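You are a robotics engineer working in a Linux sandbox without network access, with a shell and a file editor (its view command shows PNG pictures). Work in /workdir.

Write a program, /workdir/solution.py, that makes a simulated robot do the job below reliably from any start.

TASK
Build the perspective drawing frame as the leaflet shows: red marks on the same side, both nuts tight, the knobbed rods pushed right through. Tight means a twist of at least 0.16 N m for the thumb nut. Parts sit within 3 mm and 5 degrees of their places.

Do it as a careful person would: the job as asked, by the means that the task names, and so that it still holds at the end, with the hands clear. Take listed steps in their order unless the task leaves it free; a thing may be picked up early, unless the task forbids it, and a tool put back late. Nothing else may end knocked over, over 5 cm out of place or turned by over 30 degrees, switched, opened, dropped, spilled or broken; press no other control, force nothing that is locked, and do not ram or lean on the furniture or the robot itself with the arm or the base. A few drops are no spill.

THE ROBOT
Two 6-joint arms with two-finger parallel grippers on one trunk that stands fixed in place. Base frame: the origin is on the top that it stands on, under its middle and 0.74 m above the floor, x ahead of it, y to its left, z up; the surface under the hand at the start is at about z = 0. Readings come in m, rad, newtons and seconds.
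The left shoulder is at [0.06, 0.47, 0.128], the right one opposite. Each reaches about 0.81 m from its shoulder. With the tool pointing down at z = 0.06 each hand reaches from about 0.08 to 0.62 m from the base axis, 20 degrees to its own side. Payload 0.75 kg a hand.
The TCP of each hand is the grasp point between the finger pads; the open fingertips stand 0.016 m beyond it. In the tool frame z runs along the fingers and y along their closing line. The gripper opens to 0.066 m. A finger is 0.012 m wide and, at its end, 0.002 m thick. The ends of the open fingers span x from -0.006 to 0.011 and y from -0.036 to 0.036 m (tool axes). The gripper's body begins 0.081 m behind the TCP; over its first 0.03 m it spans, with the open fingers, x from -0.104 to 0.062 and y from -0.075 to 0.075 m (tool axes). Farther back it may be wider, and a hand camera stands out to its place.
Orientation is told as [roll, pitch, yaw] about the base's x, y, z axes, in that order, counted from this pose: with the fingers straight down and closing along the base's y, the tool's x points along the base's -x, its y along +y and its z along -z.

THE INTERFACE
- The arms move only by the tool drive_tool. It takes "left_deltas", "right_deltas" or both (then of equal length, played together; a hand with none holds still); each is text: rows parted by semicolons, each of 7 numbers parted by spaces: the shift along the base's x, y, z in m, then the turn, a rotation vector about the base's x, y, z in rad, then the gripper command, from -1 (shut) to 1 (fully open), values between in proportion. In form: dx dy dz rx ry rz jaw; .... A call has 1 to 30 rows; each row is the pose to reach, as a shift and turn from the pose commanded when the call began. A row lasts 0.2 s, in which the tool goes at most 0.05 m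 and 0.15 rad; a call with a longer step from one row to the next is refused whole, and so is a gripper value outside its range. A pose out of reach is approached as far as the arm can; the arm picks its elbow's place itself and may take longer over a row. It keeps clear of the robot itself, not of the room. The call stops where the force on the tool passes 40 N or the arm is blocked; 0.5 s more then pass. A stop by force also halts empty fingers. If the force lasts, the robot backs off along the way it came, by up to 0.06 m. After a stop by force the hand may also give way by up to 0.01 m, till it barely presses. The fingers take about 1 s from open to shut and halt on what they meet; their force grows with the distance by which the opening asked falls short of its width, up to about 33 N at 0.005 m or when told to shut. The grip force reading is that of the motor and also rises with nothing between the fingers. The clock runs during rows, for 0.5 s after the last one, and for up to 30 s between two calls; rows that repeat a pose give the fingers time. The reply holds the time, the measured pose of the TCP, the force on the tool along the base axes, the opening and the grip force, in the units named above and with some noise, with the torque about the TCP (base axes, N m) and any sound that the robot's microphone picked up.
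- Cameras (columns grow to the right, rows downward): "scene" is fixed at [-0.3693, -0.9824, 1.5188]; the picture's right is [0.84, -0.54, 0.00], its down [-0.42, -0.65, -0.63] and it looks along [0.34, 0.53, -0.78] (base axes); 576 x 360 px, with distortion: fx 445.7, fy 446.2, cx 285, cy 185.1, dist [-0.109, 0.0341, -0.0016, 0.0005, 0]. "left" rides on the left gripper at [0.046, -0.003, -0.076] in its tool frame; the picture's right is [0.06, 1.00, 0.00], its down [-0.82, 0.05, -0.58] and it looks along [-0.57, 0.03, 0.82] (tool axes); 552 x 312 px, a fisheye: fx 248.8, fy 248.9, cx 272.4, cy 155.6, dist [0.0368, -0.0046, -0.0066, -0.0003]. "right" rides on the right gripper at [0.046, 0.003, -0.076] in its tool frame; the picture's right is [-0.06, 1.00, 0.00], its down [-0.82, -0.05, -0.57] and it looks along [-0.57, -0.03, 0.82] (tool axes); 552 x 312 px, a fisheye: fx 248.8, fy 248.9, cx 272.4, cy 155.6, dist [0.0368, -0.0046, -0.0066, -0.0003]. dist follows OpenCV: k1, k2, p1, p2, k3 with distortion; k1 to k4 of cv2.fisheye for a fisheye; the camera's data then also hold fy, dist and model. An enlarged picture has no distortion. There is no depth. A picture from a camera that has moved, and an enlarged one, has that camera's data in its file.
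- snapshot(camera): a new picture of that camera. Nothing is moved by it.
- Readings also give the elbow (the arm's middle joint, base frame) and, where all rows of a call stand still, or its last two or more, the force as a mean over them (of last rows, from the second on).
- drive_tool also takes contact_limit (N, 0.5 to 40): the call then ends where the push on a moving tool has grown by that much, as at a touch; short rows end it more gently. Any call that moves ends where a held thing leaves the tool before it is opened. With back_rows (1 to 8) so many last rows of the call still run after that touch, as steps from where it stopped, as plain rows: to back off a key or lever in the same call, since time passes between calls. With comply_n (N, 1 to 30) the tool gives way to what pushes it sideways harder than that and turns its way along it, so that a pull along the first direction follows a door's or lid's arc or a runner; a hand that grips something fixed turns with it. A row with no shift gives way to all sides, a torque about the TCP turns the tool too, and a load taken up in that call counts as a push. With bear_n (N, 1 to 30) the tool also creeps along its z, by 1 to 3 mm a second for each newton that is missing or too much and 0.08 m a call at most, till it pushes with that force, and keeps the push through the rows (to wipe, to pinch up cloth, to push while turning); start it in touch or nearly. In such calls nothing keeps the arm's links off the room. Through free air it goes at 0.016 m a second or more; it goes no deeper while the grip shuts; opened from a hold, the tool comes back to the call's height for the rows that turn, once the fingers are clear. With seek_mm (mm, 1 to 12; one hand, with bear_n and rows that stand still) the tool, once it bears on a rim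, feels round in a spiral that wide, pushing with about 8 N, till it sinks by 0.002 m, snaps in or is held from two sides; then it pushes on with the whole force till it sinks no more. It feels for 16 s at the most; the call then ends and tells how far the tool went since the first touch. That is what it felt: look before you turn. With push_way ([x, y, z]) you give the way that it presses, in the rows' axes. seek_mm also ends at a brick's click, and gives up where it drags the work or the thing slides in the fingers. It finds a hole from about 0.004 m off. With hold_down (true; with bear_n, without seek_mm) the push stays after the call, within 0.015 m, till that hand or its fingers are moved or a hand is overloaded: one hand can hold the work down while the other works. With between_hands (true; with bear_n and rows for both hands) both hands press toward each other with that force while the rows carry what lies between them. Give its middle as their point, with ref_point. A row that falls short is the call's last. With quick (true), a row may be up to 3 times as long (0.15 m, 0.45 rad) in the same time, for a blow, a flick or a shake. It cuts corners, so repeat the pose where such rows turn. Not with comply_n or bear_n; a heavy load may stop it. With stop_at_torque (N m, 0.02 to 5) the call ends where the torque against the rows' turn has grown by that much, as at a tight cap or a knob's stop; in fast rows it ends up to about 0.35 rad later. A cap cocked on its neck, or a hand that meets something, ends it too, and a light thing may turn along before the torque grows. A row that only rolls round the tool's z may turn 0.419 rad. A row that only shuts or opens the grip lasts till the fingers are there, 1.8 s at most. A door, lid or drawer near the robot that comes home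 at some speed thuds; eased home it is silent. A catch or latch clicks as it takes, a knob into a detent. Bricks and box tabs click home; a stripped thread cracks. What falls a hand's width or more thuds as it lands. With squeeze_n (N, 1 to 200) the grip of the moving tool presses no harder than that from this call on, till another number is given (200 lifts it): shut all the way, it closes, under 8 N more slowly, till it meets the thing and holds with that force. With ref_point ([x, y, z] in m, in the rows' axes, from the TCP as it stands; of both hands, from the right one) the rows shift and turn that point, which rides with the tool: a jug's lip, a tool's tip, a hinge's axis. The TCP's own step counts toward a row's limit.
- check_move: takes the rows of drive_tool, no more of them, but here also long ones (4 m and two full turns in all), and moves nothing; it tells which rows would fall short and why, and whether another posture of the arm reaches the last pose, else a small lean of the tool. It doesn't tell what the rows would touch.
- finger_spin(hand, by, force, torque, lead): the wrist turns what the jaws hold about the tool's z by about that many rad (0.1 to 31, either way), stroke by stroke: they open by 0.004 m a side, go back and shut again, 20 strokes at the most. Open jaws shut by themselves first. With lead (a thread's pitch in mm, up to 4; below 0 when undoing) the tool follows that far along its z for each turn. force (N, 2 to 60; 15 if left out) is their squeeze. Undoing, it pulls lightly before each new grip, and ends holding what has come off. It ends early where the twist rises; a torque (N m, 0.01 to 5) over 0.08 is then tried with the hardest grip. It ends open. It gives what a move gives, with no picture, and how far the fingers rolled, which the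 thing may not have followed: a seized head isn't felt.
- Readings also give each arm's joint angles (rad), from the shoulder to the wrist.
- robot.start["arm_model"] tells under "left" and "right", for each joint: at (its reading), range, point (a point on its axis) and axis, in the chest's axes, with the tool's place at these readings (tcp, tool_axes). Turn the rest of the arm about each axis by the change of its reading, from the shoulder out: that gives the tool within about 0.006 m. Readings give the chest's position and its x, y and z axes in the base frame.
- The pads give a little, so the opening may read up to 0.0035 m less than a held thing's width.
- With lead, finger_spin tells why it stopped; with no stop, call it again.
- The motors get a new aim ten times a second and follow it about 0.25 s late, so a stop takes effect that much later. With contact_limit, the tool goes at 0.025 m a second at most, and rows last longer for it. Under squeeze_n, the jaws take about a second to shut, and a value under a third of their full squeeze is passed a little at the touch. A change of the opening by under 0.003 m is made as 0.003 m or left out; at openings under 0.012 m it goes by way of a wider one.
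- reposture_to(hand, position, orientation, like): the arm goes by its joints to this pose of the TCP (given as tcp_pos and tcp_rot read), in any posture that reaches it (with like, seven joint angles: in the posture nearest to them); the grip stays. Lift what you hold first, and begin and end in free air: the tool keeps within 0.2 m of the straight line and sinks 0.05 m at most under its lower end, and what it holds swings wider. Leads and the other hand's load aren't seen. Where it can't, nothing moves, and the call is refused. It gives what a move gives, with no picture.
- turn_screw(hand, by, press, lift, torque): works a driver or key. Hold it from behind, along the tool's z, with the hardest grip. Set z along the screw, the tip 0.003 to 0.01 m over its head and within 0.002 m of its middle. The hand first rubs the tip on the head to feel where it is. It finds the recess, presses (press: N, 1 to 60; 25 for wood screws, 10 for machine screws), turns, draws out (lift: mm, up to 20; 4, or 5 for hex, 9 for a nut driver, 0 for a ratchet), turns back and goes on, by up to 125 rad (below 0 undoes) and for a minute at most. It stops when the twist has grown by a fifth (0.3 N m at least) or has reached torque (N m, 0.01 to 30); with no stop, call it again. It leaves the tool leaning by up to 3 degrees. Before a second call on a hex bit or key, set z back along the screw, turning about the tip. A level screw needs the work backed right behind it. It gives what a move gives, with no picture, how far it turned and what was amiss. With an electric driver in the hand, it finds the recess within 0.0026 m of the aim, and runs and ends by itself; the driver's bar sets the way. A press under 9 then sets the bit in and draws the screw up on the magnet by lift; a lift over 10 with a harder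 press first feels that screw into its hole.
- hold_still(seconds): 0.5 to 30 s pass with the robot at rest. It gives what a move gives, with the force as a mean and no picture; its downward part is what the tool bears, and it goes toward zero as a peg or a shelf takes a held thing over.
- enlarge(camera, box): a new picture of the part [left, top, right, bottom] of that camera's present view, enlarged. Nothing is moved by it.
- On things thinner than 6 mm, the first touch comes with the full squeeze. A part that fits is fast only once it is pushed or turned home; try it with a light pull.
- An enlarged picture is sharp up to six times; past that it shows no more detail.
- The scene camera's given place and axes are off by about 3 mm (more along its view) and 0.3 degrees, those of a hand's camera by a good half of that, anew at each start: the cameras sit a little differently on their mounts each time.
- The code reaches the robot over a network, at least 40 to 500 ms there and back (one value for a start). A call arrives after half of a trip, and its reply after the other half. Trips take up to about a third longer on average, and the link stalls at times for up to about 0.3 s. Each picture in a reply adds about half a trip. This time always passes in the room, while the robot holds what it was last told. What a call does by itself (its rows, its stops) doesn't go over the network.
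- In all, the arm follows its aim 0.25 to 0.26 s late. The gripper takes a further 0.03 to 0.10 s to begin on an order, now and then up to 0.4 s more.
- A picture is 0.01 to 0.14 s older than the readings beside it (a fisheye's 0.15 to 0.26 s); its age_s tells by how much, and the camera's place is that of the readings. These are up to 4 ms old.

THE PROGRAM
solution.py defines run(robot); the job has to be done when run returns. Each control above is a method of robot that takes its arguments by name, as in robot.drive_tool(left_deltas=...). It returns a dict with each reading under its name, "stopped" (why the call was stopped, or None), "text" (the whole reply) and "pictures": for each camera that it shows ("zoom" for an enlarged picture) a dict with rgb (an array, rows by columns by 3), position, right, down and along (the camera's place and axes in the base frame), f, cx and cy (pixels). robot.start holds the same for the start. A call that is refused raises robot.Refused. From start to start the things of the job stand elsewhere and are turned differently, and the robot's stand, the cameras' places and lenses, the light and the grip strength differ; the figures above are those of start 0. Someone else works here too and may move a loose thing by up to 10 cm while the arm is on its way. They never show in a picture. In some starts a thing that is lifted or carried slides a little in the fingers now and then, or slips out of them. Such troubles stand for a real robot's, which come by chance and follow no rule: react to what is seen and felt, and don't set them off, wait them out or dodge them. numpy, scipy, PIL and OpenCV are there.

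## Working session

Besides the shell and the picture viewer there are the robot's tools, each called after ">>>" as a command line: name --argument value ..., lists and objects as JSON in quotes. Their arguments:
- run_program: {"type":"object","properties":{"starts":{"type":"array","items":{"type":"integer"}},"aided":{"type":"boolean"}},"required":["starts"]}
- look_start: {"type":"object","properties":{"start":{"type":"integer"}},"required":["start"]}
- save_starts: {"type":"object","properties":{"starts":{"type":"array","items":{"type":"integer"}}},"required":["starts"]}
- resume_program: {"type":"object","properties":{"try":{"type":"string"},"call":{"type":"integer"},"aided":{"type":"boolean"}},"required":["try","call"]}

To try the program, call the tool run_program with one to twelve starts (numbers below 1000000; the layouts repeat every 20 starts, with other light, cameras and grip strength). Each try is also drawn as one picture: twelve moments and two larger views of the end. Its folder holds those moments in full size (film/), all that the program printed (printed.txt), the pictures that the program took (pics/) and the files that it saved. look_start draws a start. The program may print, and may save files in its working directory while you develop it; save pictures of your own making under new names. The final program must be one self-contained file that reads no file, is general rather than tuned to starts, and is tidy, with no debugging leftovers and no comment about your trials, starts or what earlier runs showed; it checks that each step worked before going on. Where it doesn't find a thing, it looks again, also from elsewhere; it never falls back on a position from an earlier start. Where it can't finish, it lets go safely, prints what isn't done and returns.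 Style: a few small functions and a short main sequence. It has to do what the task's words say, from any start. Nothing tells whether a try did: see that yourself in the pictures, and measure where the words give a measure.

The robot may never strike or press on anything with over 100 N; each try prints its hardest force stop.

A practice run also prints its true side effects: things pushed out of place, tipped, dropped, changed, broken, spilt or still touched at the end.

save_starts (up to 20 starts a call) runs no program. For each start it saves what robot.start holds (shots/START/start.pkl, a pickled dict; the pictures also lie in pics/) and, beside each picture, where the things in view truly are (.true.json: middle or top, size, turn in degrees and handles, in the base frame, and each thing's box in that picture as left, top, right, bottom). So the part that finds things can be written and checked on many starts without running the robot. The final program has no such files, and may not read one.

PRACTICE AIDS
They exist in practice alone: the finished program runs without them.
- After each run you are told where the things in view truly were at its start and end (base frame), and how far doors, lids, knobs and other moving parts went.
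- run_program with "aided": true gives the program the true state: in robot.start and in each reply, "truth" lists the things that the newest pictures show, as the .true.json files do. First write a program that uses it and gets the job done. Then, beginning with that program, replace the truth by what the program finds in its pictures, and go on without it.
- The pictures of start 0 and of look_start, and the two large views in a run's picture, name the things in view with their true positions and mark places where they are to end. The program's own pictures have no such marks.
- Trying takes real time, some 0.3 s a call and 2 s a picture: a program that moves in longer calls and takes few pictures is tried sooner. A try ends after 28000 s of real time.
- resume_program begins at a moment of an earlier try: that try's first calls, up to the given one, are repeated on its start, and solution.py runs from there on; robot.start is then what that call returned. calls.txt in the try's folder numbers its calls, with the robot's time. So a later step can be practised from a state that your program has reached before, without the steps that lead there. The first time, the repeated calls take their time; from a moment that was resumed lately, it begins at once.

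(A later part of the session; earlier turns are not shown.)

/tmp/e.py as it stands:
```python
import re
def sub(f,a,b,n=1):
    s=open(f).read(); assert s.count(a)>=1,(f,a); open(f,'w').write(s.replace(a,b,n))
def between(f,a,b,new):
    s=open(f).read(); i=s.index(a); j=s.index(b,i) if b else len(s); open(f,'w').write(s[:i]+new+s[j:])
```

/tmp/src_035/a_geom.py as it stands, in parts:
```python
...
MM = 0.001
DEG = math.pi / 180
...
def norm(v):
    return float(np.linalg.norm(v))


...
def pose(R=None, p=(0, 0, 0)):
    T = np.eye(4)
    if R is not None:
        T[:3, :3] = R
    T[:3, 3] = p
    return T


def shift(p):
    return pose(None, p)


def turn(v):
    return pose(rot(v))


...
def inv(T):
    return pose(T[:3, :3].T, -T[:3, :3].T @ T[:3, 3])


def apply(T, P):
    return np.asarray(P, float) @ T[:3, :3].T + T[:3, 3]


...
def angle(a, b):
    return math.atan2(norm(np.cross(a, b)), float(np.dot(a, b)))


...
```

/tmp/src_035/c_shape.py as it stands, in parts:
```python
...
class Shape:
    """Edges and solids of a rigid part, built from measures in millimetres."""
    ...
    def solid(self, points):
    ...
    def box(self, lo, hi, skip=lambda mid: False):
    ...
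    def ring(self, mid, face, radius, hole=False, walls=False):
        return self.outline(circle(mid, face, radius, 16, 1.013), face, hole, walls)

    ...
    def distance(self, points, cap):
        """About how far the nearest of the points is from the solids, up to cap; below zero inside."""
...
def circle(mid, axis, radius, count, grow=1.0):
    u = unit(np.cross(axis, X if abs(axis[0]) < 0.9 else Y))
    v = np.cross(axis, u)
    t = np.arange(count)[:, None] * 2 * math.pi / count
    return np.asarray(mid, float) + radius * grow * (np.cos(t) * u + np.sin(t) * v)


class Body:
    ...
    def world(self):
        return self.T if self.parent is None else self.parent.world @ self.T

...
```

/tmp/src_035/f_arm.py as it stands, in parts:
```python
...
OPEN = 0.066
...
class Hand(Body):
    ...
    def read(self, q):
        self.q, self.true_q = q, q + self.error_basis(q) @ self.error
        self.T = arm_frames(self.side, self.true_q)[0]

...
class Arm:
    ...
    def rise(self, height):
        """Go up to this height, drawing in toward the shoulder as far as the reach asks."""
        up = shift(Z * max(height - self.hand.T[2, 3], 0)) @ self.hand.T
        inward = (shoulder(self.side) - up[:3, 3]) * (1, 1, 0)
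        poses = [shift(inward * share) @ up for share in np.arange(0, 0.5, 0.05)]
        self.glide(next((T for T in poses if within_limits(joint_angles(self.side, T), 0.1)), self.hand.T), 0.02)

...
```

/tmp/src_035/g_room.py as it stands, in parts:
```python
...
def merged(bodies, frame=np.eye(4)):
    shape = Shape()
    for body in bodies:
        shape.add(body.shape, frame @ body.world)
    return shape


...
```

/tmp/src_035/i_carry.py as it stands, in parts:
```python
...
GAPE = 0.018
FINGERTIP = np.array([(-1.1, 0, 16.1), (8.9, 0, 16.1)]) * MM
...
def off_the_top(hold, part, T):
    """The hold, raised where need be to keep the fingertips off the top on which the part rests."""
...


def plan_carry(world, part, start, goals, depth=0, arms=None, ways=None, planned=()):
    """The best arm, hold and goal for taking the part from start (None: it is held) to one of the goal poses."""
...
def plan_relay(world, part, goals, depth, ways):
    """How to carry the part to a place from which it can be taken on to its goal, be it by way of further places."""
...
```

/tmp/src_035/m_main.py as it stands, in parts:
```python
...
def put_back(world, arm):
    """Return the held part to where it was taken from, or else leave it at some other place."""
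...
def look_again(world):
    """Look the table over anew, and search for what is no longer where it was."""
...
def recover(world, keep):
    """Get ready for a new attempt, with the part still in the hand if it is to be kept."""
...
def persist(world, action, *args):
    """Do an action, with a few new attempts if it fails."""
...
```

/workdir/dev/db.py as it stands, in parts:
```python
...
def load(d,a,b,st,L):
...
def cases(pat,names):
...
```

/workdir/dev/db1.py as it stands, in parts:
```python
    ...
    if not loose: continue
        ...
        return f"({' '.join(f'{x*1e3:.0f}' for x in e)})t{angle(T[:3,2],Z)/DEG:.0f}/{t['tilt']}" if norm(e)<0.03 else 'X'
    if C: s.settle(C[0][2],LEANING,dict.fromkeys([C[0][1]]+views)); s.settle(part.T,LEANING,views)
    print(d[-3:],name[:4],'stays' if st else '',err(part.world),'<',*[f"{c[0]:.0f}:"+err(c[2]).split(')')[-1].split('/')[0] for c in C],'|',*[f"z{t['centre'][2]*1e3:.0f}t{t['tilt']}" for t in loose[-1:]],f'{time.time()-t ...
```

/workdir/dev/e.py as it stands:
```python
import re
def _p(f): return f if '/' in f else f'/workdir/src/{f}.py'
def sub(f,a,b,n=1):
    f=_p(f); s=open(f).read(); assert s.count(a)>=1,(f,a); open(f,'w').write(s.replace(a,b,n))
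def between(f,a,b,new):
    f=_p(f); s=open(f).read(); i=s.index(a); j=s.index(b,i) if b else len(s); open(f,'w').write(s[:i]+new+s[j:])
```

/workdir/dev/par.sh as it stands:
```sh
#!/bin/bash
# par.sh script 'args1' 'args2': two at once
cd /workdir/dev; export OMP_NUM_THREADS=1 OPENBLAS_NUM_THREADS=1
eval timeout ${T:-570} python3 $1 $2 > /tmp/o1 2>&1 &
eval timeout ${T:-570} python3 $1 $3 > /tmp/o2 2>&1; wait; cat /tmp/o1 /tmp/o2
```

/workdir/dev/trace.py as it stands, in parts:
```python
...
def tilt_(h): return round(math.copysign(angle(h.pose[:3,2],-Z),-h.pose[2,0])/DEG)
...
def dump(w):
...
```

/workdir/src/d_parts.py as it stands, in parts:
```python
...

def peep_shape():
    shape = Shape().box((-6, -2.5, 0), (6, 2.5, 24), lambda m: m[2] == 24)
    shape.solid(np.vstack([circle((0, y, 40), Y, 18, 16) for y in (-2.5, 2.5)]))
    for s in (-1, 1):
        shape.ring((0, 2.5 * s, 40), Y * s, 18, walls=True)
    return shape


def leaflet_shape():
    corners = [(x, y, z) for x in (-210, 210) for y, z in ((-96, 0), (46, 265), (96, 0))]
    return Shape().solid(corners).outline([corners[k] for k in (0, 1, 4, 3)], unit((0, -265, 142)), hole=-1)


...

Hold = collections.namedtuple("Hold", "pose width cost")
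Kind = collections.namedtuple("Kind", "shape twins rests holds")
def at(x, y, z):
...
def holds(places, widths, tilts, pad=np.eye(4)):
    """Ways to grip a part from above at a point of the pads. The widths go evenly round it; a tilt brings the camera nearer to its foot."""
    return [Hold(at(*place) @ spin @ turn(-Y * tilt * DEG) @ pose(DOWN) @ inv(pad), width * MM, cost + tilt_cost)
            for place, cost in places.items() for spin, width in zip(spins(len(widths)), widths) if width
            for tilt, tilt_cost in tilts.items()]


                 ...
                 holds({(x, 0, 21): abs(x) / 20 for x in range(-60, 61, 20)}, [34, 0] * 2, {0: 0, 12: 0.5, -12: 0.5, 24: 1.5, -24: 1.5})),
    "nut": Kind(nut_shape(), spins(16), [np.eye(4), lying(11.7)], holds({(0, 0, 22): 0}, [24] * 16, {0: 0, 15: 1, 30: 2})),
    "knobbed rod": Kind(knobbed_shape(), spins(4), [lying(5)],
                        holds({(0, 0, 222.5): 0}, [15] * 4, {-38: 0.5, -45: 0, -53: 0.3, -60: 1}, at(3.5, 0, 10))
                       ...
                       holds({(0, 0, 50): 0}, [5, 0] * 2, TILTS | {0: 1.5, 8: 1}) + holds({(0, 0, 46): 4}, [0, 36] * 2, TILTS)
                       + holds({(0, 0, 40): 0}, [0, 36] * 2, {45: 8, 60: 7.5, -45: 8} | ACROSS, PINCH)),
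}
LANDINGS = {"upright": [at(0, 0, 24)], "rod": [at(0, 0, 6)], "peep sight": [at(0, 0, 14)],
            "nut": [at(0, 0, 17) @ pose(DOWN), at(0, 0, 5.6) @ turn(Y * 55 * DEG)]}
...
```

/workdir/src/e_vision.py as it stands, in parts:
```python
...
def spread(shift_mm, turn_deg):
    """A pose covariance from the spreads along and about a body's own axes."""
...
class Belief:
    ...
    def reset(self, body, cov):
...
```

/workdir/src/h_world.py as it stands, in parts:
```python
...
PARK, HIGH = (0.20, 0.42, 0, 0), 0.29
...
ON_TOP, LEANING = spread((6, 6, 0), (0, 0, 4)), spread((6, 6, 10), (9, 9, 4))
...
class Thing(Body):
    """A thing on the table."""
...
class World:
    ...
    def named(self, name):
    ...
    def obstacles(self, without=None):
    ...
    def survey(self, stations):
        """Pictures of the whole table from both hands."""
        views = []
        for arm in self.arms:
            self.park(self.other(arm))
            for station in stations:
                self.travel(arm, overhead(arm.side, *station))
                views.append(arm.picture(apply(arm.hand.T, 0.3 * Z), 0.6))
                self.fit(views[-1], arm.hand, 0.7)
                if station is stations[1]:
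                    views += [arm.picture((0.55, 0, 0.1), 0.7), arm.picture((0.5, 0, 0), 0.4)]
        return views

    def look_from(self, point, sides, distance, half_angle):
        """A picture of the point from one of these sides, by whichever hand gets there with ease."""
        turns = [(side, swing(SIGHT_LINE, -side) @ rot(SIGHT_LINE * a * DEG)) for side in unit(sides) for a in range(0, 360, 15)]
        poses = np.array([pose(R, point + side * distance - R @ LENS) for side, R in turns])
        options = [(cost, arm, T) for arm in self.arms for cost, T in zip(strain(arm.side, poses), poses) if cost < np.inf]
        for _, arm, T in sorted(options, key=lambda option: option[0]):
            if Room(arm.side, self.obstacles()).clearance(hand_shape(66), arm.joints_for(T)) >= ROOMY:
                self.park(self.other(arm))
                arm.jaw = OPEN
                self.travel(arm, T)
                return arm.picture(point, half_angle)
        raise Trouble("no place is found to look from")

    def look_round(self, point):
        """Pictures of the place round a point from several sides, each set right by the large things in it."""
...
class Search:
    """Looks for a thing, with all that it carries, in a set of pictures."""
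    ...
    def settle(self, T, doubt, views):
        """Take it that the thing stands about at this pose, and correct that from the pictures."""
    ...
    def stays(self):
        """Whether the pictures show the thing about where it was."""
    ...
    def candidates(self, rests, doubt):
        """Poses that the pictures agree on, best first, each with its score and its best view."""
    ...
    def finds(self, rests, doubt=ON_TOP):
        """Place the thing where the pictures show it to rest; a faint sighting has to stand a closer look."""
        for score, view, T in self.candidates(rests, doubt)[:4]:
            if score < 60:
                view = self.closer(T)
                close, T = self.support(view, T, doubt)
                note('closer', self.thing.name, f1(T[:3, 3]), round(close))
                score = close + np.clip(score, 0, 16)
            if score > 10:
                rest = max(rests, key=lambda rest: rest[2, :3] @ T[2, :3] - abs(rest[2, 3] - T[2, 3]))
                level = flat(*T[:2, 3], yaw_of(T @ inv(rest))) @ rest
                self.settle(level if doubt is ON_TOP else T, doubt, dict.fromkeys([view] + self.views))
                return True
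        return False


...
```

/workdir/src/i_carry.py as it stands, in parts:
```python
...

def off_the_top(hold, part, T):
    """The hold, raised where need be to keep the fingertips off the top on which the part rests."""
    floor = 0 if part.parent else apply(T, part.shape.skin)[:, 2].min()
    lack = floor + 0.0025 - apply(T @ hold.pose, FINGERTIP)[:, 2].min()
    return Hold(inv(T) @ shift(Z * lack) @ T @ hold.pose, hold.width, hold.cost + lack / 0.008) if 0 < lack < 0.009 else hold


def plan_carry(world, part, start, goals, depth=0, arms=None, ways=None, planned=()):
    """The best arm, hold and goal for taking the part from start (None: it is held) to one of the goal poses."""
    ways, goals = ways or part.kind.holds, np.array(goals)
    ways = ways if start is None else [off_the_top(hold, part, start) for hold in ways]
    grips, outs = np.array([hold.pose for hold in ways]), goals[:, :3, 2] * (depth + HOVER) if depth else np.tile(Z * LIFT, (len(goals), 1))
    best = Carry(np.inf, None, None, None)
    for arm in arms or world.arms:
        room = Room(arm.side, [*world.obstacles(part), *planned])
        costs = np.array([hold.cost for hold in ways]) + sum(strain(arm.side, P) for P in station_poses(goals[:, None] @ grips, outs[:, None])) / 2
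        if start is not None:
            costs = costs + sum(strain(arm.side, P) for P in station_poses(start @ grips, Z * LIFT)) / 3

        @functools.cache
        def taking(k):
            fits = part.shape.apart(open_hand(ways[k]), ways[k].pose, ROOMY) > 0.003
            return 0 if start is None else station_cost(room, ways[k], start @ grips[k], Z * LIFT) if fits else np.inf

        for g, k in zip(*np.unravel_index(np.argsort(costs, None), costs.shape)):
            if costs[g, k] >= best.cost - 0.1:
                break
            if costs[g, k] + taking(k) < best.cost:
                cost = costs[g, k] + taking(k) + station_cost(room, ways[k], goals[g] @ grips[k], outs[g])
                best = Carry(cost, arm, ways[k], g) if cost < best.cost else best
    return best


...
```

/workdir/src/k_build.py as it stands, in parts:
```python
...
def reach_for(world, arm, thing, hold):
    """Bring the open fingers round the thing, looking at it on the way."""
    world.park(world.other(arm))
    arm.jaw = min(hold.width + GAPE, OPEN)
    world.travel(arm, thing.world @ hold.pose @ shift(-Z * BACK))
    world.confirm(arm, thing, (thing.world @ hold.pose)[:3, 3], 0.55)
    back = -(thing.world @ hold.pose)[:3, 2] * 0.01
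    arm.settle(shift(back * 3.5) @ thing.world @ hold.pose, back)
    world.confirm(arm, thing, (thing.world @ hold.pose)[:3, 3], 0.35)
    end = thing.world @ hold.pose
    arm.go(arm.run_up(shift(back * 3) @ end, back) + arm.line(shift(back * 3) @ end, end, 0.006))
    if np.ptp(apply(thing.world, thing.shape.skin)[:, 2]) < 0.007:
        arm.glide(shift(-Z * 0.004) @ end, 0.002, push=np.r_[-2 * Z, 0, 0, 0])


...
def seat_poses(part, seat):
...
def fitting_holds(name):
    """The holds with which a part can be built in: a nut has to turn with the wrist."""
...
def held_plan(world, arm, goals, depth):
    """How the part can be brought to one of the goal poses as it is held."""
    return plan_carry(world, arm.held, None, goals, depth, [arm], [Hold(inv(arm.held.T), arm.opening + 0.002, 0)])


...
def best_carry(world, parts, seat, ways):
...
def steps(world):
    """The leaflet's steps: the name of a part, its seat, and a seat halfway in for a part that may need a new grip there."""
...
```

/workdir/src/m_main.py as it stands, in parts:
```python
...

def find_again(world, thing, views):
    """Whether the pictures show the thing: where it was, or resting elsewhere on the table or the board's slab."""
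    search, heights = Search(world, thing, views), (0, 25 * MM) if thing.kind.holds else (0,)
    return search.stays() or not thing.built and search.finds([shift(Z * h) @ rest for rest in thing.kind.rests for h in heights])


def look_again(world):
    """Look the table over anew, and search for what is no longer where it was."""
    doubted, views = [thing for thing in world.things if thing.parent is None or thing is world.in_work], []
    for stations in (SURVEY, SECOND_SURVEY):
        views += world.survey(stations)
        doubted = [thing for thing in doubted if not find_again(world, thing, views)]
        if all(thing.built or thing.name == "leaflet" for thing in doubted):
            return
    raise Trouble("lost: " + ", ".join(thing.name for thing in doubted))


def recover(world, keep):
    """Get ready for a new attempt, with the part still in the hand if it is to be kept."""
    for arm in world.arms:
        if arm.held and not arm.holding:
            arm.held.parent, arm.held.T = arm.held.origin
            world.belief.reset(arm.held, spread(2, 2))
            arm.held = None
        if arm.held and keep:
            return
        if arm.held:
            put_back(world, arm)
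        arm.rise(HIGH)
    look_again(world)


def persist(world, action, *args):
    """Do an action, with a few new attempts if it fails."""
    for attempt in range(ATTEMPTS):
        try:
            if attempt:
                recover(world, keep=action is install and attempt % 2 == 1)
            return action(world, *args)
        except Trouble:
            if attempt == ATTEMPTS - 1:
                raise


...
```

```bash
cd /workdir; python3 - <<'E'
exec(open('/workdir/dev/e.py').read())
between('d_parts','def peep_shape():','def leaflet_shape','''def peep_shape():
    shape = Shape().box((-6, -2.5, 0), (6, 2.5, 16), lambda m: m[2] == 16)
    shape.box((-9.8, -2.5, 16), (9.8, 2.5, 24.5), lambda m: m[2] == 24.5 or (m[0], m[2]) == (0, 16))
    shape.solid(np.vstack([circle((0, y, 40), Y, 18, 16) for y in (-2.5, 2.5)]))
    for s in (-1, 1):
        shape.ring((0, 2.5 * s, 40), Y * s, 18, walls=True).ring((0, 2.5 * s, 40), Y * s, 4.8)
    return shape


''')
sub('d_parts','"Hold", "pose width cost")','"Hold", "pose width cost overlap")')
sub('d_parts','@ inv(pad), width * MM, cost + tilt_cost)','@ inv(pad), width * MM, cost + tilt_cost, 16 * MM - pad[2, 3])')
sub('d_parts','''holds({(0, 0, 22): 0}, [24] * 16, {0: 0, 15: 1, 30: 2})),''','''holds({(0, 0, 22): 0}, [24] * 16, {0: 0, 15: 1, 30: 2})
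                + holds({(0, 0, 12): 7}, [24] * 16, dict.fromkeys((45, -45, 90, -90, 135, -135), 0), at(3.9, 0, 10))),''')
sub('d_parts','''
                       + holds({(0, 0, 40): 0}, [0, 36] * 2,''','''
                       + holds({(0, 0, 43): 7}, [5, 0] * 2, dict.fromkeys((45, -45, 70, -70), 0), at(3.9, 0, 9))
                       + holds({(0, 0, 40): 0}, [0, 36] * 2,''')
sub('d_parts','"peep sight": [at(0, 0, 14)],','"peep sight": [at(0, 0, 14), at(0, 0, 5.7) @ turn(Y * 72 * DEG)],')
between('i_carry','def off_the_top(','def plan_carry(','''def off_the_top(hold, T, below):
    """The hold on a part at T, raised where need be to keep the fingertips off the table and off a shape below."""
    tips = apply(T @ hold.pose, np.vstack([FINGERTIP + Y * side * (hold.width + GAPE) / 2 for side in (-1, 1)]))
    lack = 0.0025 - below.distance(tips, min(tips[:, 2].min(), 0.0025))
    if not 0 < lack < 0.009:
        return hold
    return Hold(inv(T) @ shift(Z * lack) @ T @ hold.pose, hold.width, hold.cost + lack / 0.008, hold.overlap - lack)


''')
sub('i_carry','''    ways = ways if start is None else [off_the_top(hold, part, start) for hold in ways]
''','''    if start is not None:
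        below = merged(world.obstacles(part))
        ways = [off_the_top(hold, start, below) for hold in ways]
''')
sub('k_build','if np.ptp(apply(thing.world, thing.shape.skin)[:, 2]) < 0.007:','if hold.overlap < 0.004:')
sub('k_build','arm.opening + 0.002, 0)])','arm.opening + 0.002, 0, 0)])')
between('m_main','def find_again(','def look_again(','''def find_fallen(world, part, views):
    """Whether the pictures show a part that may lie or lean anyhow; it is then looked at from all round."""
    tops = [0, 37 * MM] + [173 * MM] * (part.name == "nut")
    rests = [shift(Z * top) @ rest for rest in part.kind.rests + LANDINGS.get(part.name, []) for top in tops]
    return Search(world, part, views).finds(rests, LEANING) and Search(world, part, world.look_round(part.middle)).finds(rests, LEANING)


def find_again(world, thing, views):
    """Whether the pictures show the thing, where it was or elsewhere."""
    search = Search(world, thing, views)
    if search.stays():
        return True
    return not thing.built and (find_fallen(world, thing, views) if thing.kind.holds else search.finds(thing.kind.rests))


''')
between('m_main','def recover(','def persist(','''def recover(world, keep):
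    """Get ready for a new attempt, with the part still in the hand if it is to be kept."""
    for arm in world.arms:
        part = arm.held
        if part and not arm.holding:
            below = part.middle * (1, 1, 0) + 20 * MM * Z
            (part.parent, part.T), arm.held = part.origin, None
            world.belief.reset(part, spread(2, 2))
            arm.rise(HIGH)
            if find_again(world, part, world.look_round(below)):
                return
        elif part and keep:
            return
        elif part:
            put_back(world, arm)
        arm.rise(HIGH)
    look_again(world)


''')
sub('h_world','''                self.settle(level if doubt is ON_TOP else T, doubt, dict.fromkeys([view] + self.views))
''','''                self.settle(level if doubt is ON_TOP else T, doubt, dict.fromkeys([view] + self.views))
                if doubt is LEANING:
                    self.settle(self.thing.T, doubt, self.views)
''')
sub('h_world','''            for station in stations:
''','''            arm.jaw = OPEN
            for station in stations:
''')
sub('/workdir/dev/db1.py',"; s.settle(part.T,LEANING,views)","; s.settle(part.T,LEANING,views)")
E
cat > dev/db7.py <<'E'
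"""plans for the fallen parts"""
exec(open('/workdir/dev/db.py').read())
C=pickle.load(open('/tmp/poses.pkl','rb')) if os.path.exists('/tmp/poses.pkl') else {}
for d,name,w,views,part,loose,mid in cases(sys.argv[1],sys.argv[2:]):
    if not loose: continue
    key=f'/tmp/pose_{d[-3:]}_{views[0].call}.pkl'; s=Search(w,part,views)
    if not os.path.exists(key):
        c=[] if s.stays() else s.candidates([shift(Z*h)@r for r in part.kind.rests+LANDINGS.get(name,[]) for h in (0,37*MM)],LEANING)
        if c: s.settle(c[0][2],LEANING,dict.fromkeys([c[0][1]]+views)); s.settle(part.T,LEANING,views)
        pickle.dump(part.world,open(key,'wb'))
    part.T,part.parent=pickle.load(open(key,'rb')),None; t=min(loose,key=lambda t:norm(mid(part.T)-t['centre']))
    if norm(mid(part.T)-t['centre'])>0.02: print(d[-3:],name[:4],'not found',t['tilt']); continue
    board=w.named('board')[0]
    for n in ('rail','post'): w.things+=[] if w.named(n) else [Thing(n,at(0,0,-900))]
    seats=[x[1:] for x in steps(w) if x[0]==name][0]
    if name=='nut': seats=[seats[0]._replace(parent=board,pose=at(0,69,157)@seats[0].pose)]
    if name=='peep sight': seats=[seats[0]._replace(parent=board,pose=at(0,-75,25)@seats[0].pose)]
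    out=[]; t0=time.time(); ways=fitting_holds(name)
    for k in range(4):
        c=next((c for c in (best_carry(w,[part],seat,ways)[0] for seat in seats) if c.arm),None)
        if c: out.append(f'SEAT {c.arm.side[0]}{tilt_(c.hold)}/{c.cost:.0f}'); break
        r=plan_relay(w,part,seat_poses(part,seats[0]),seats[0].mouths[0],ways)
        if not r.carry: out.append('NO WAY'); break
        out.append(f"{r.carry.arm.side[0]}{tilt_(r.carry.hold)}/{r.cost:.0f}>{'stand' if r.parent else 't%.0f@z%.0f'%(angle(r.pose[:3,2],Z)/DEG,r.pose[2,3]*1e3)}"); part.parent,part.T=r.parent,r.pose
    print(d[-3:],name[:4],f"z{t['centre'][2]*1e3:.0f}t{t['tilt']}",*out,f'{time.time()-t0:.0f}s',flush=True)
E
dev/par.sh db7.py "037_start34[38]" "037_start3[45][45]"
```

```text
343 nut z10t55 r-45/11>t0@z25 SEAT r0/1 2s
343 nut z34t0 SEAT r0/1 0s
343 post z42t0 SEAT l0/0 0s
343 knob z18t90 SEAT r-45/1 0s
343 rail z47t2 SEAT l0/0 0s
343 peep not found 80
343 rod not found 105
343 upri z29t105 l-60/11>stand SEAT l16/1 46s
343 knob z6t88 SEAT r-70/3 0s
343 rod z2t90 SEAT l-90/10 0s
343 upri z11t90 NO WAY 233s
343 rod z22t105 SEAT l-90/8 0s
348 nut z11t90 r-45/12>t0@z25 SEAT r0/1 2s
344 nut z9t180 r135/23>t90@z37 l45/12>t0@z25 SEAT r0/1 328s
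344 nut z40t0 l0/4>t0@z25 SEAT r0/1 2s
344 post z56t0 SEAT l0/0 0s
344 rail z36t7 SEAT l-12/2 0s
344 peep z3t90 SEAT l-60/11 0s
344 rod z2t90 SEAT l-90/11 0s
344 upri z114t0 SEAT l16/1 0s
344 knob z23t92 SEAT r-45/0 0s
344 rod z37t87 SEAT l-90/8 0s
344 upri z14t93 SEAT l-75/11 0s
344 rod z37t87 SEAT l-90/8 0s
```

```bash
cd /workdir; ls; ls /tmp/src_035; mkdir -p keep; cp -r /tmp/src_035 keep/ 2>/dev/null; wc src/*.py; ls dev
```

```text
__pycache__
dev
old
pics
runs
shots
solution.py
src
start0
v
a_geom.py
b_kin.py
c_shape.py
d_parts.py
e_vision.py
f_arm.py
g_room.py
h_world.py
i_carry.py
j_board.py
k_build.py
l_check.py
m_main.py
    93    232   1751 src/a_geom.py
    71    495   3224 src/b_kin.py
   156    877   6825 src/c_shape.py
   158   1227   7955 src/d_parts.py
   370   2436  19026 src/e_vision.py
   236   1381  11378 src/f_arm.py
    70    366   2941 src/g_room.py
   263   1550  12775 src/h_world.py
   132    919   6595 src/i_carry.py
   173   1211   9432 src/j_board.py
   460   2539  20821 src/k_build.py
    41    260   2038 src/l_check.py
   109    458   3869 src/m_main.py
  2332  13951 108630 total
b1.py
b2.py
b3.py
base.py
bo.sh
cover.py
d1.py
db.py
db1.py
db2.py
db3.py
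db4.py
db5.py
db6.py
db7.py
dg.py
dr.py
draw.py
e.py
explore.py
fr.py
fr2.py
fr3.py
fr4.py
fr5.py
inject.py
j1.py
k1.py
k2.py
k3.py
lay.py
lib0.py
log.py
ly.py
ly2.py
m1.py
m2.py
m3.py
m4.py
mk.sh
mock.py
mont.py
moves.py
n1.py
nuts.py
ov.sh
p1.py
par.sh
pl.py
pl2.py
q0.py
q1.py
q2.py
q3.py
rec.py
rs.py
s1.py
sb.py
sb2.py
sb3.py
sheet.py
slips.py
sum.sh
sv.py
t1.py
tr.sh
trace.py
tru.py
tru2.py
tw.py
util.py
v1.py
v2.py
views.py
x1.py
x2.py
x3.py
x4.py
x5.py
x6.py
x7.py
```

```bash
cd /workdir; cat src/i_carry.py; cat src/m_main.py
```

```text
# ---------------------------------------------------------------- choosing how to carry a part

BACK, LIFT, HOVER = 0.055, 0.04, 0.03
GAPE = 0.018
FINGERTIP = np.array([(-1.1, 0, 16.1), (8.9, 0, 16.1)]) * MM
Carry = collections.namedtuple("Carry", "cost arm hold goal")
Relay = collections.namedtuple("Relay", "cost carry parent pose")


def strain(side, T):
    """A cost for hand poses that grows as joints near their limits."""
    margin = leeway(joint_angles(side, T))
    return np.where(margin.min(-1) > 0.07, (np.maximum(1 - margin / 0.45, 0) ** 2).sum(-1), np.inf)


def station_poses(T, out):
    """Where the hand passes as it comes to grip at T, or lets go there, and as it carries the part along out."""
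    drawn = [T + np.pad(out[..., None] * share, [(0, 0)] * (out.ndim - 1) + [(0, 1), (3, 0)]) for share in (0.5, 1)]
    return [T, T @ shift(-Z * BACK / 2), T @ shift(-Z * BACK)] + drawn


def open_hand(hold):
    return hand_shape(round(min(hold.width + GAPE, OPEN) / MM))


def station_cost(room, hold, T, out):
    """A cost that grows as the hand comes closer to things; endless where it would touch them."""
    least = ROOMY
    for P in station_poses(T, out):
        least = min(least, room.clearance(open_hand(hold), joint_angles(room.side, P)))
        if least < 0.002:
            return np.inf
    return 4 * max(1 - least / 0.012, 0) ** 2


def off_the_top(hold, T, below):
    """The hold on a part at T, raised where need be to keep the fingertips off the table and off a shape below."""
    tips = apply(T @ hold.pose, np.vstack([FINGERTIP + Y * side * (hold.width + GAPE) / 2 for side in (-1, 1)]))
    lack = 0.0025 - below.distance(tips, min(tips[:, 2].min(), 0.0025))
    if not 0 < lack < 0.009:
        return hold
    return Hold(inv(T) @ shift(Z * lack) @ T @ hold.pose, hold.width, hold.cost + lack / 0.008, hold.overlap - lack)


def plan_carry(world, part, start, goals, depth=0, arms=None, ways=None, planned=()):
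    """The best arm, hold and goal for taking the part from start (None: it is held) to one of the goal poses."""
    ways, goals = ways or part.kind.holds, np.array(goals)
    if start is not None:
        below = merged(world.obstacles(part))
        ways = [off_the_top(hold, start, below) for hold in ways]
    grips, outs = np.array([hold.pose for hold in ways]), goals[:, :3, 2] * (depth + HOVER) if depth else np.tile(Z * LIFT, (len(goals), 1))
    best = Carry(np.inf, None, None, None)
    for arm in arms or world.arms:
        room = Room(arm.side, [*world.obstacles(part), *planned])
        costs = np.array([hold.cost for hold in ways]) + sum(strain(arm.side, P) for P in station_poses(goals[:, None] @ grips, outs[:, None])) / 2
        if start is not None:
            costs = costs + sum(strain(arm.side, P) for P in station_poses(start @ grips, Z * LIFT)) / 3

        @functools.cache
        def taking(k):
            fits = part.shape.apart(open_hand(ways[k]), ways[k].pose, ROOMY) > 0.003
            return 0 if start is None else station_cost(room, ways[k], start @ grips[k], Z * LIFT) if fits else np.inf

        for g, k in zip(*np.unravel_index(np.argsort(costs, None), costs.shape)):
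            if costs[g, k] >= best.cost - 0.1:
                break
            if costs[g, k] + taking(k) < best.cost:
                cost = costs[g, k] + taking(k) + station_cost(room, ways[k], goals[g] @ grips[k], outs[g])
                best = Carry(cost, arm, ways[k], g) if cost < best.cost else best
    return best


def rest_of(part):
    """The way in which the part rests on a flat top."""
    return max(part.kind.rests, key=lambda rest: rest[2, :3] @ part.world[2, :3])


def free_spots(world, part, rests, near, keep_off=()):
    """Poses, spot by spot and ever sparser away from near, at which the part can rest on the table or the board's slab."""
    board = world.named("board")[0]
    others = merged([world.trunk, *keep_off] + [t for t in world.things if part not in t.chain() and t is not board])
    rests = [shift(-apply(rest, part.shape.skin.mean(0)) * (1, 1, 0)) @ rest for rest in rests]
    grid, found = np.mgrid[0.07:0.5:0.02, -0.5:0.5:0.025].reshape(2, -1).T, []
    for x, y in sorted(grid, key=lambda p: norm(p - near[:2])):
        if any(norm(p - (x, y)) < 0.001 * len(found) for p in found):
            continue
        spots = []
        for rest, spin in itertools.product(rests, spins(8)):
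            T = flat(x, y, 0) @ spin @ rest
            skin = apply(inv(board.world) @ T, part.shape.skin) / MM
            on_slab = (np.abs(skin[:, :2] - (0, -30)) < (112, 62)).all() and np.linalg.norm(skin[:, :2] - (0, -75), axis=1).min() > 12
            T = shift(Z * 25 * MM * on_slab) @ T
            if not any(np.allclose(T, spot @ twin) for spot in spots for twin in part.kind.twins):
                if min(others.apart(part.shape, T, 0.03), 0.03 if on_slab else board.shape.apart(part.shape, inv(board.world) @ T, 0.03)) >= 0.03:
                    spots.append(T)
        if spots:
            found.append(np.array([x, y]))
            yield spots


def places(world, part):
    """Where the part can be left for a new grip: the stand and one of its free holes, or None and a pose on a flat top."""
    stand = world.named("stand")[0]
    for name, T in STAND_HOLES:
        if name == part.name and not any(t.parent is stand and norm(gap(t.T, T)[:3]) < 0.01 for t in world.things):
            yield stand, T
    for spots in free_spots(world, part, part.kind.rests, np.array([0.2, 0.0])):
        yield from ((None, spot) for spot in spots)


def plan_relay(world, part, goals, depth, ways):
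    """How to carry the part to a place from which it can be taken on to its goal, be it by way of further places."""
    best, found = Relay(np.inf, None, None, None), 0
    for _ in range(3):
        onward = []
        for parent, T in places(world, part):
            spot = parent.world @ T if parent else T
            cost = plan_carry(world, part, spot, goals, depth, ways=ways).cost
            if cost < best.cost:
                onward.append(spot)
                there = plan_carry(world, part, part.world, spot @ part.kind.twins)
                found += bool(there.arm)
                if cost + there.cost < best.cost:
                    best = Relay(cost + there.cost, there, parent, T @ part.kind.twins[there.goal])
            if found >= 6:
                break
        if found or not onward:
            break
        goals, depth, ways = np.concatenate([spot @ part.kind.twins for spot in onward[::len(onward) // 16 + 1]]), 0, None
    return best


# ---------------------------------------------------------------- when something goes wrong

ATTEMPTS = 6


def put_back(world, arm):
    """Return the held part to where it was taken from, or else leave it at some other place."""
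    part = arm.held
    for parent, T in itertools.chain([part.origin], places(world, part)):
        goals = (parent.world @ T if parent else T) @ part.kind.twins
        carry = held_plan(world, arm, goals, 0)
        if carry.arm:
            return leave_at(world, arm, parent, T @ part.kind.twins[carry.goal])
    raise Trouble(f"no place is found for the {part.name}")


def find_fallen(world, part, views):
    """Whether the pictures show a part that may lie or lean anyhow; it is then looked at from all round."""
    tops = [0, 37 * MM] + [173 * MM] * (part.name == "nut")
    rests = [shift(Z * top) @ rest for rest in part.kind.rests + LANDINGS.get(part.name, []) for top in tops]
    return Search(world, part, views).finds(rests, LEANING) and Search(world, part, world.look_round(part.middle)).finds(rests, LEANING)


def find_again(world, thing, views):
    """Whether the pictures show the thing, where it was or elsewhere."""
    search = Search(world, thing, views)
    if search.stays():
        return True
    return not thing.built and (find_fallen(world, thing, views) if thing.kind.holds else search.finds(thing.kind.rests))


def look_again(world):
    """Look the table over anew, and search for what is no longer where it was."""
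    doubted, views = [thing for thing in world.things if thing.parent is None or thing is world.in_work], []
    for stations in (SURVEY, SECOND_SURVEY):
        views += world.survey(stations)
        doubted = [thing for thing in doubted if not find_again(world, thing, views)]
        if all(thing.built or thing.name == "leaflet" for thing in doubted):
            return
    raise Trouble("lost: " + ", ".join(thing.name for thing in doubted))


def recover(world, keep):
    """Get ready for a new attempt, with the part still in the hand if it is to be kept."""
    for arm in world.arms:
        part = arm.held
        if part and not arm.holding:
            below = part.middle * (1, 1, 0) + 20 * MM * Z
            (part.parent, part.T), arm.held = part.origin, None
            world.belief.reset(part, spread(2, 2))
            arm.rise(HIGH)
            if find_again(world, part, world.look_round(below)):
                return
        elif part and keep:
            return
        elif part:
            put_back(world, arm)
        arm.rise(HIGH)
    look_again(world)


def persist(world, action, *args):
    """Do an action, with a few new attempts if it fails."""
    for attempt in range(ATTEMPTS):
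        try:
            if attempt:
                recover(world, keep=action is install and attempt % 2 == 1)
            return action(world, *args)
        except Trouble:
            if attempt == ATTEMPTS - 1:
                raise


def withdraw(world):
    """Leave the hands empty and clear of the work."""
    for arm in world.arms:
        try:
            if arm.holding:
                put_back(world, arm)
            arm.jaw = OPEN
            world.park(arm)
        except Trouble as trouble:
            print("The hand is not clear:", trouble)


def bring_board(world):
    """Push the board to where both hands reach all of it."""
    for _ in range(24):
        if not persist(world, move_board):
            break


def build(world):
    for step in itertools.islice(steps(world), sum(thing.built for thing in world.things), None):
        persist(world, install, *step)


def run(robot):
    world = World(robot)
    try:
        find_all(world)
        bring_board(world)
        build(world)
        persist(world, true_up)
    except (Trouble, robot.Refused) as trouble:
        print("Not done:", trouble)
    withdraw(world)
```

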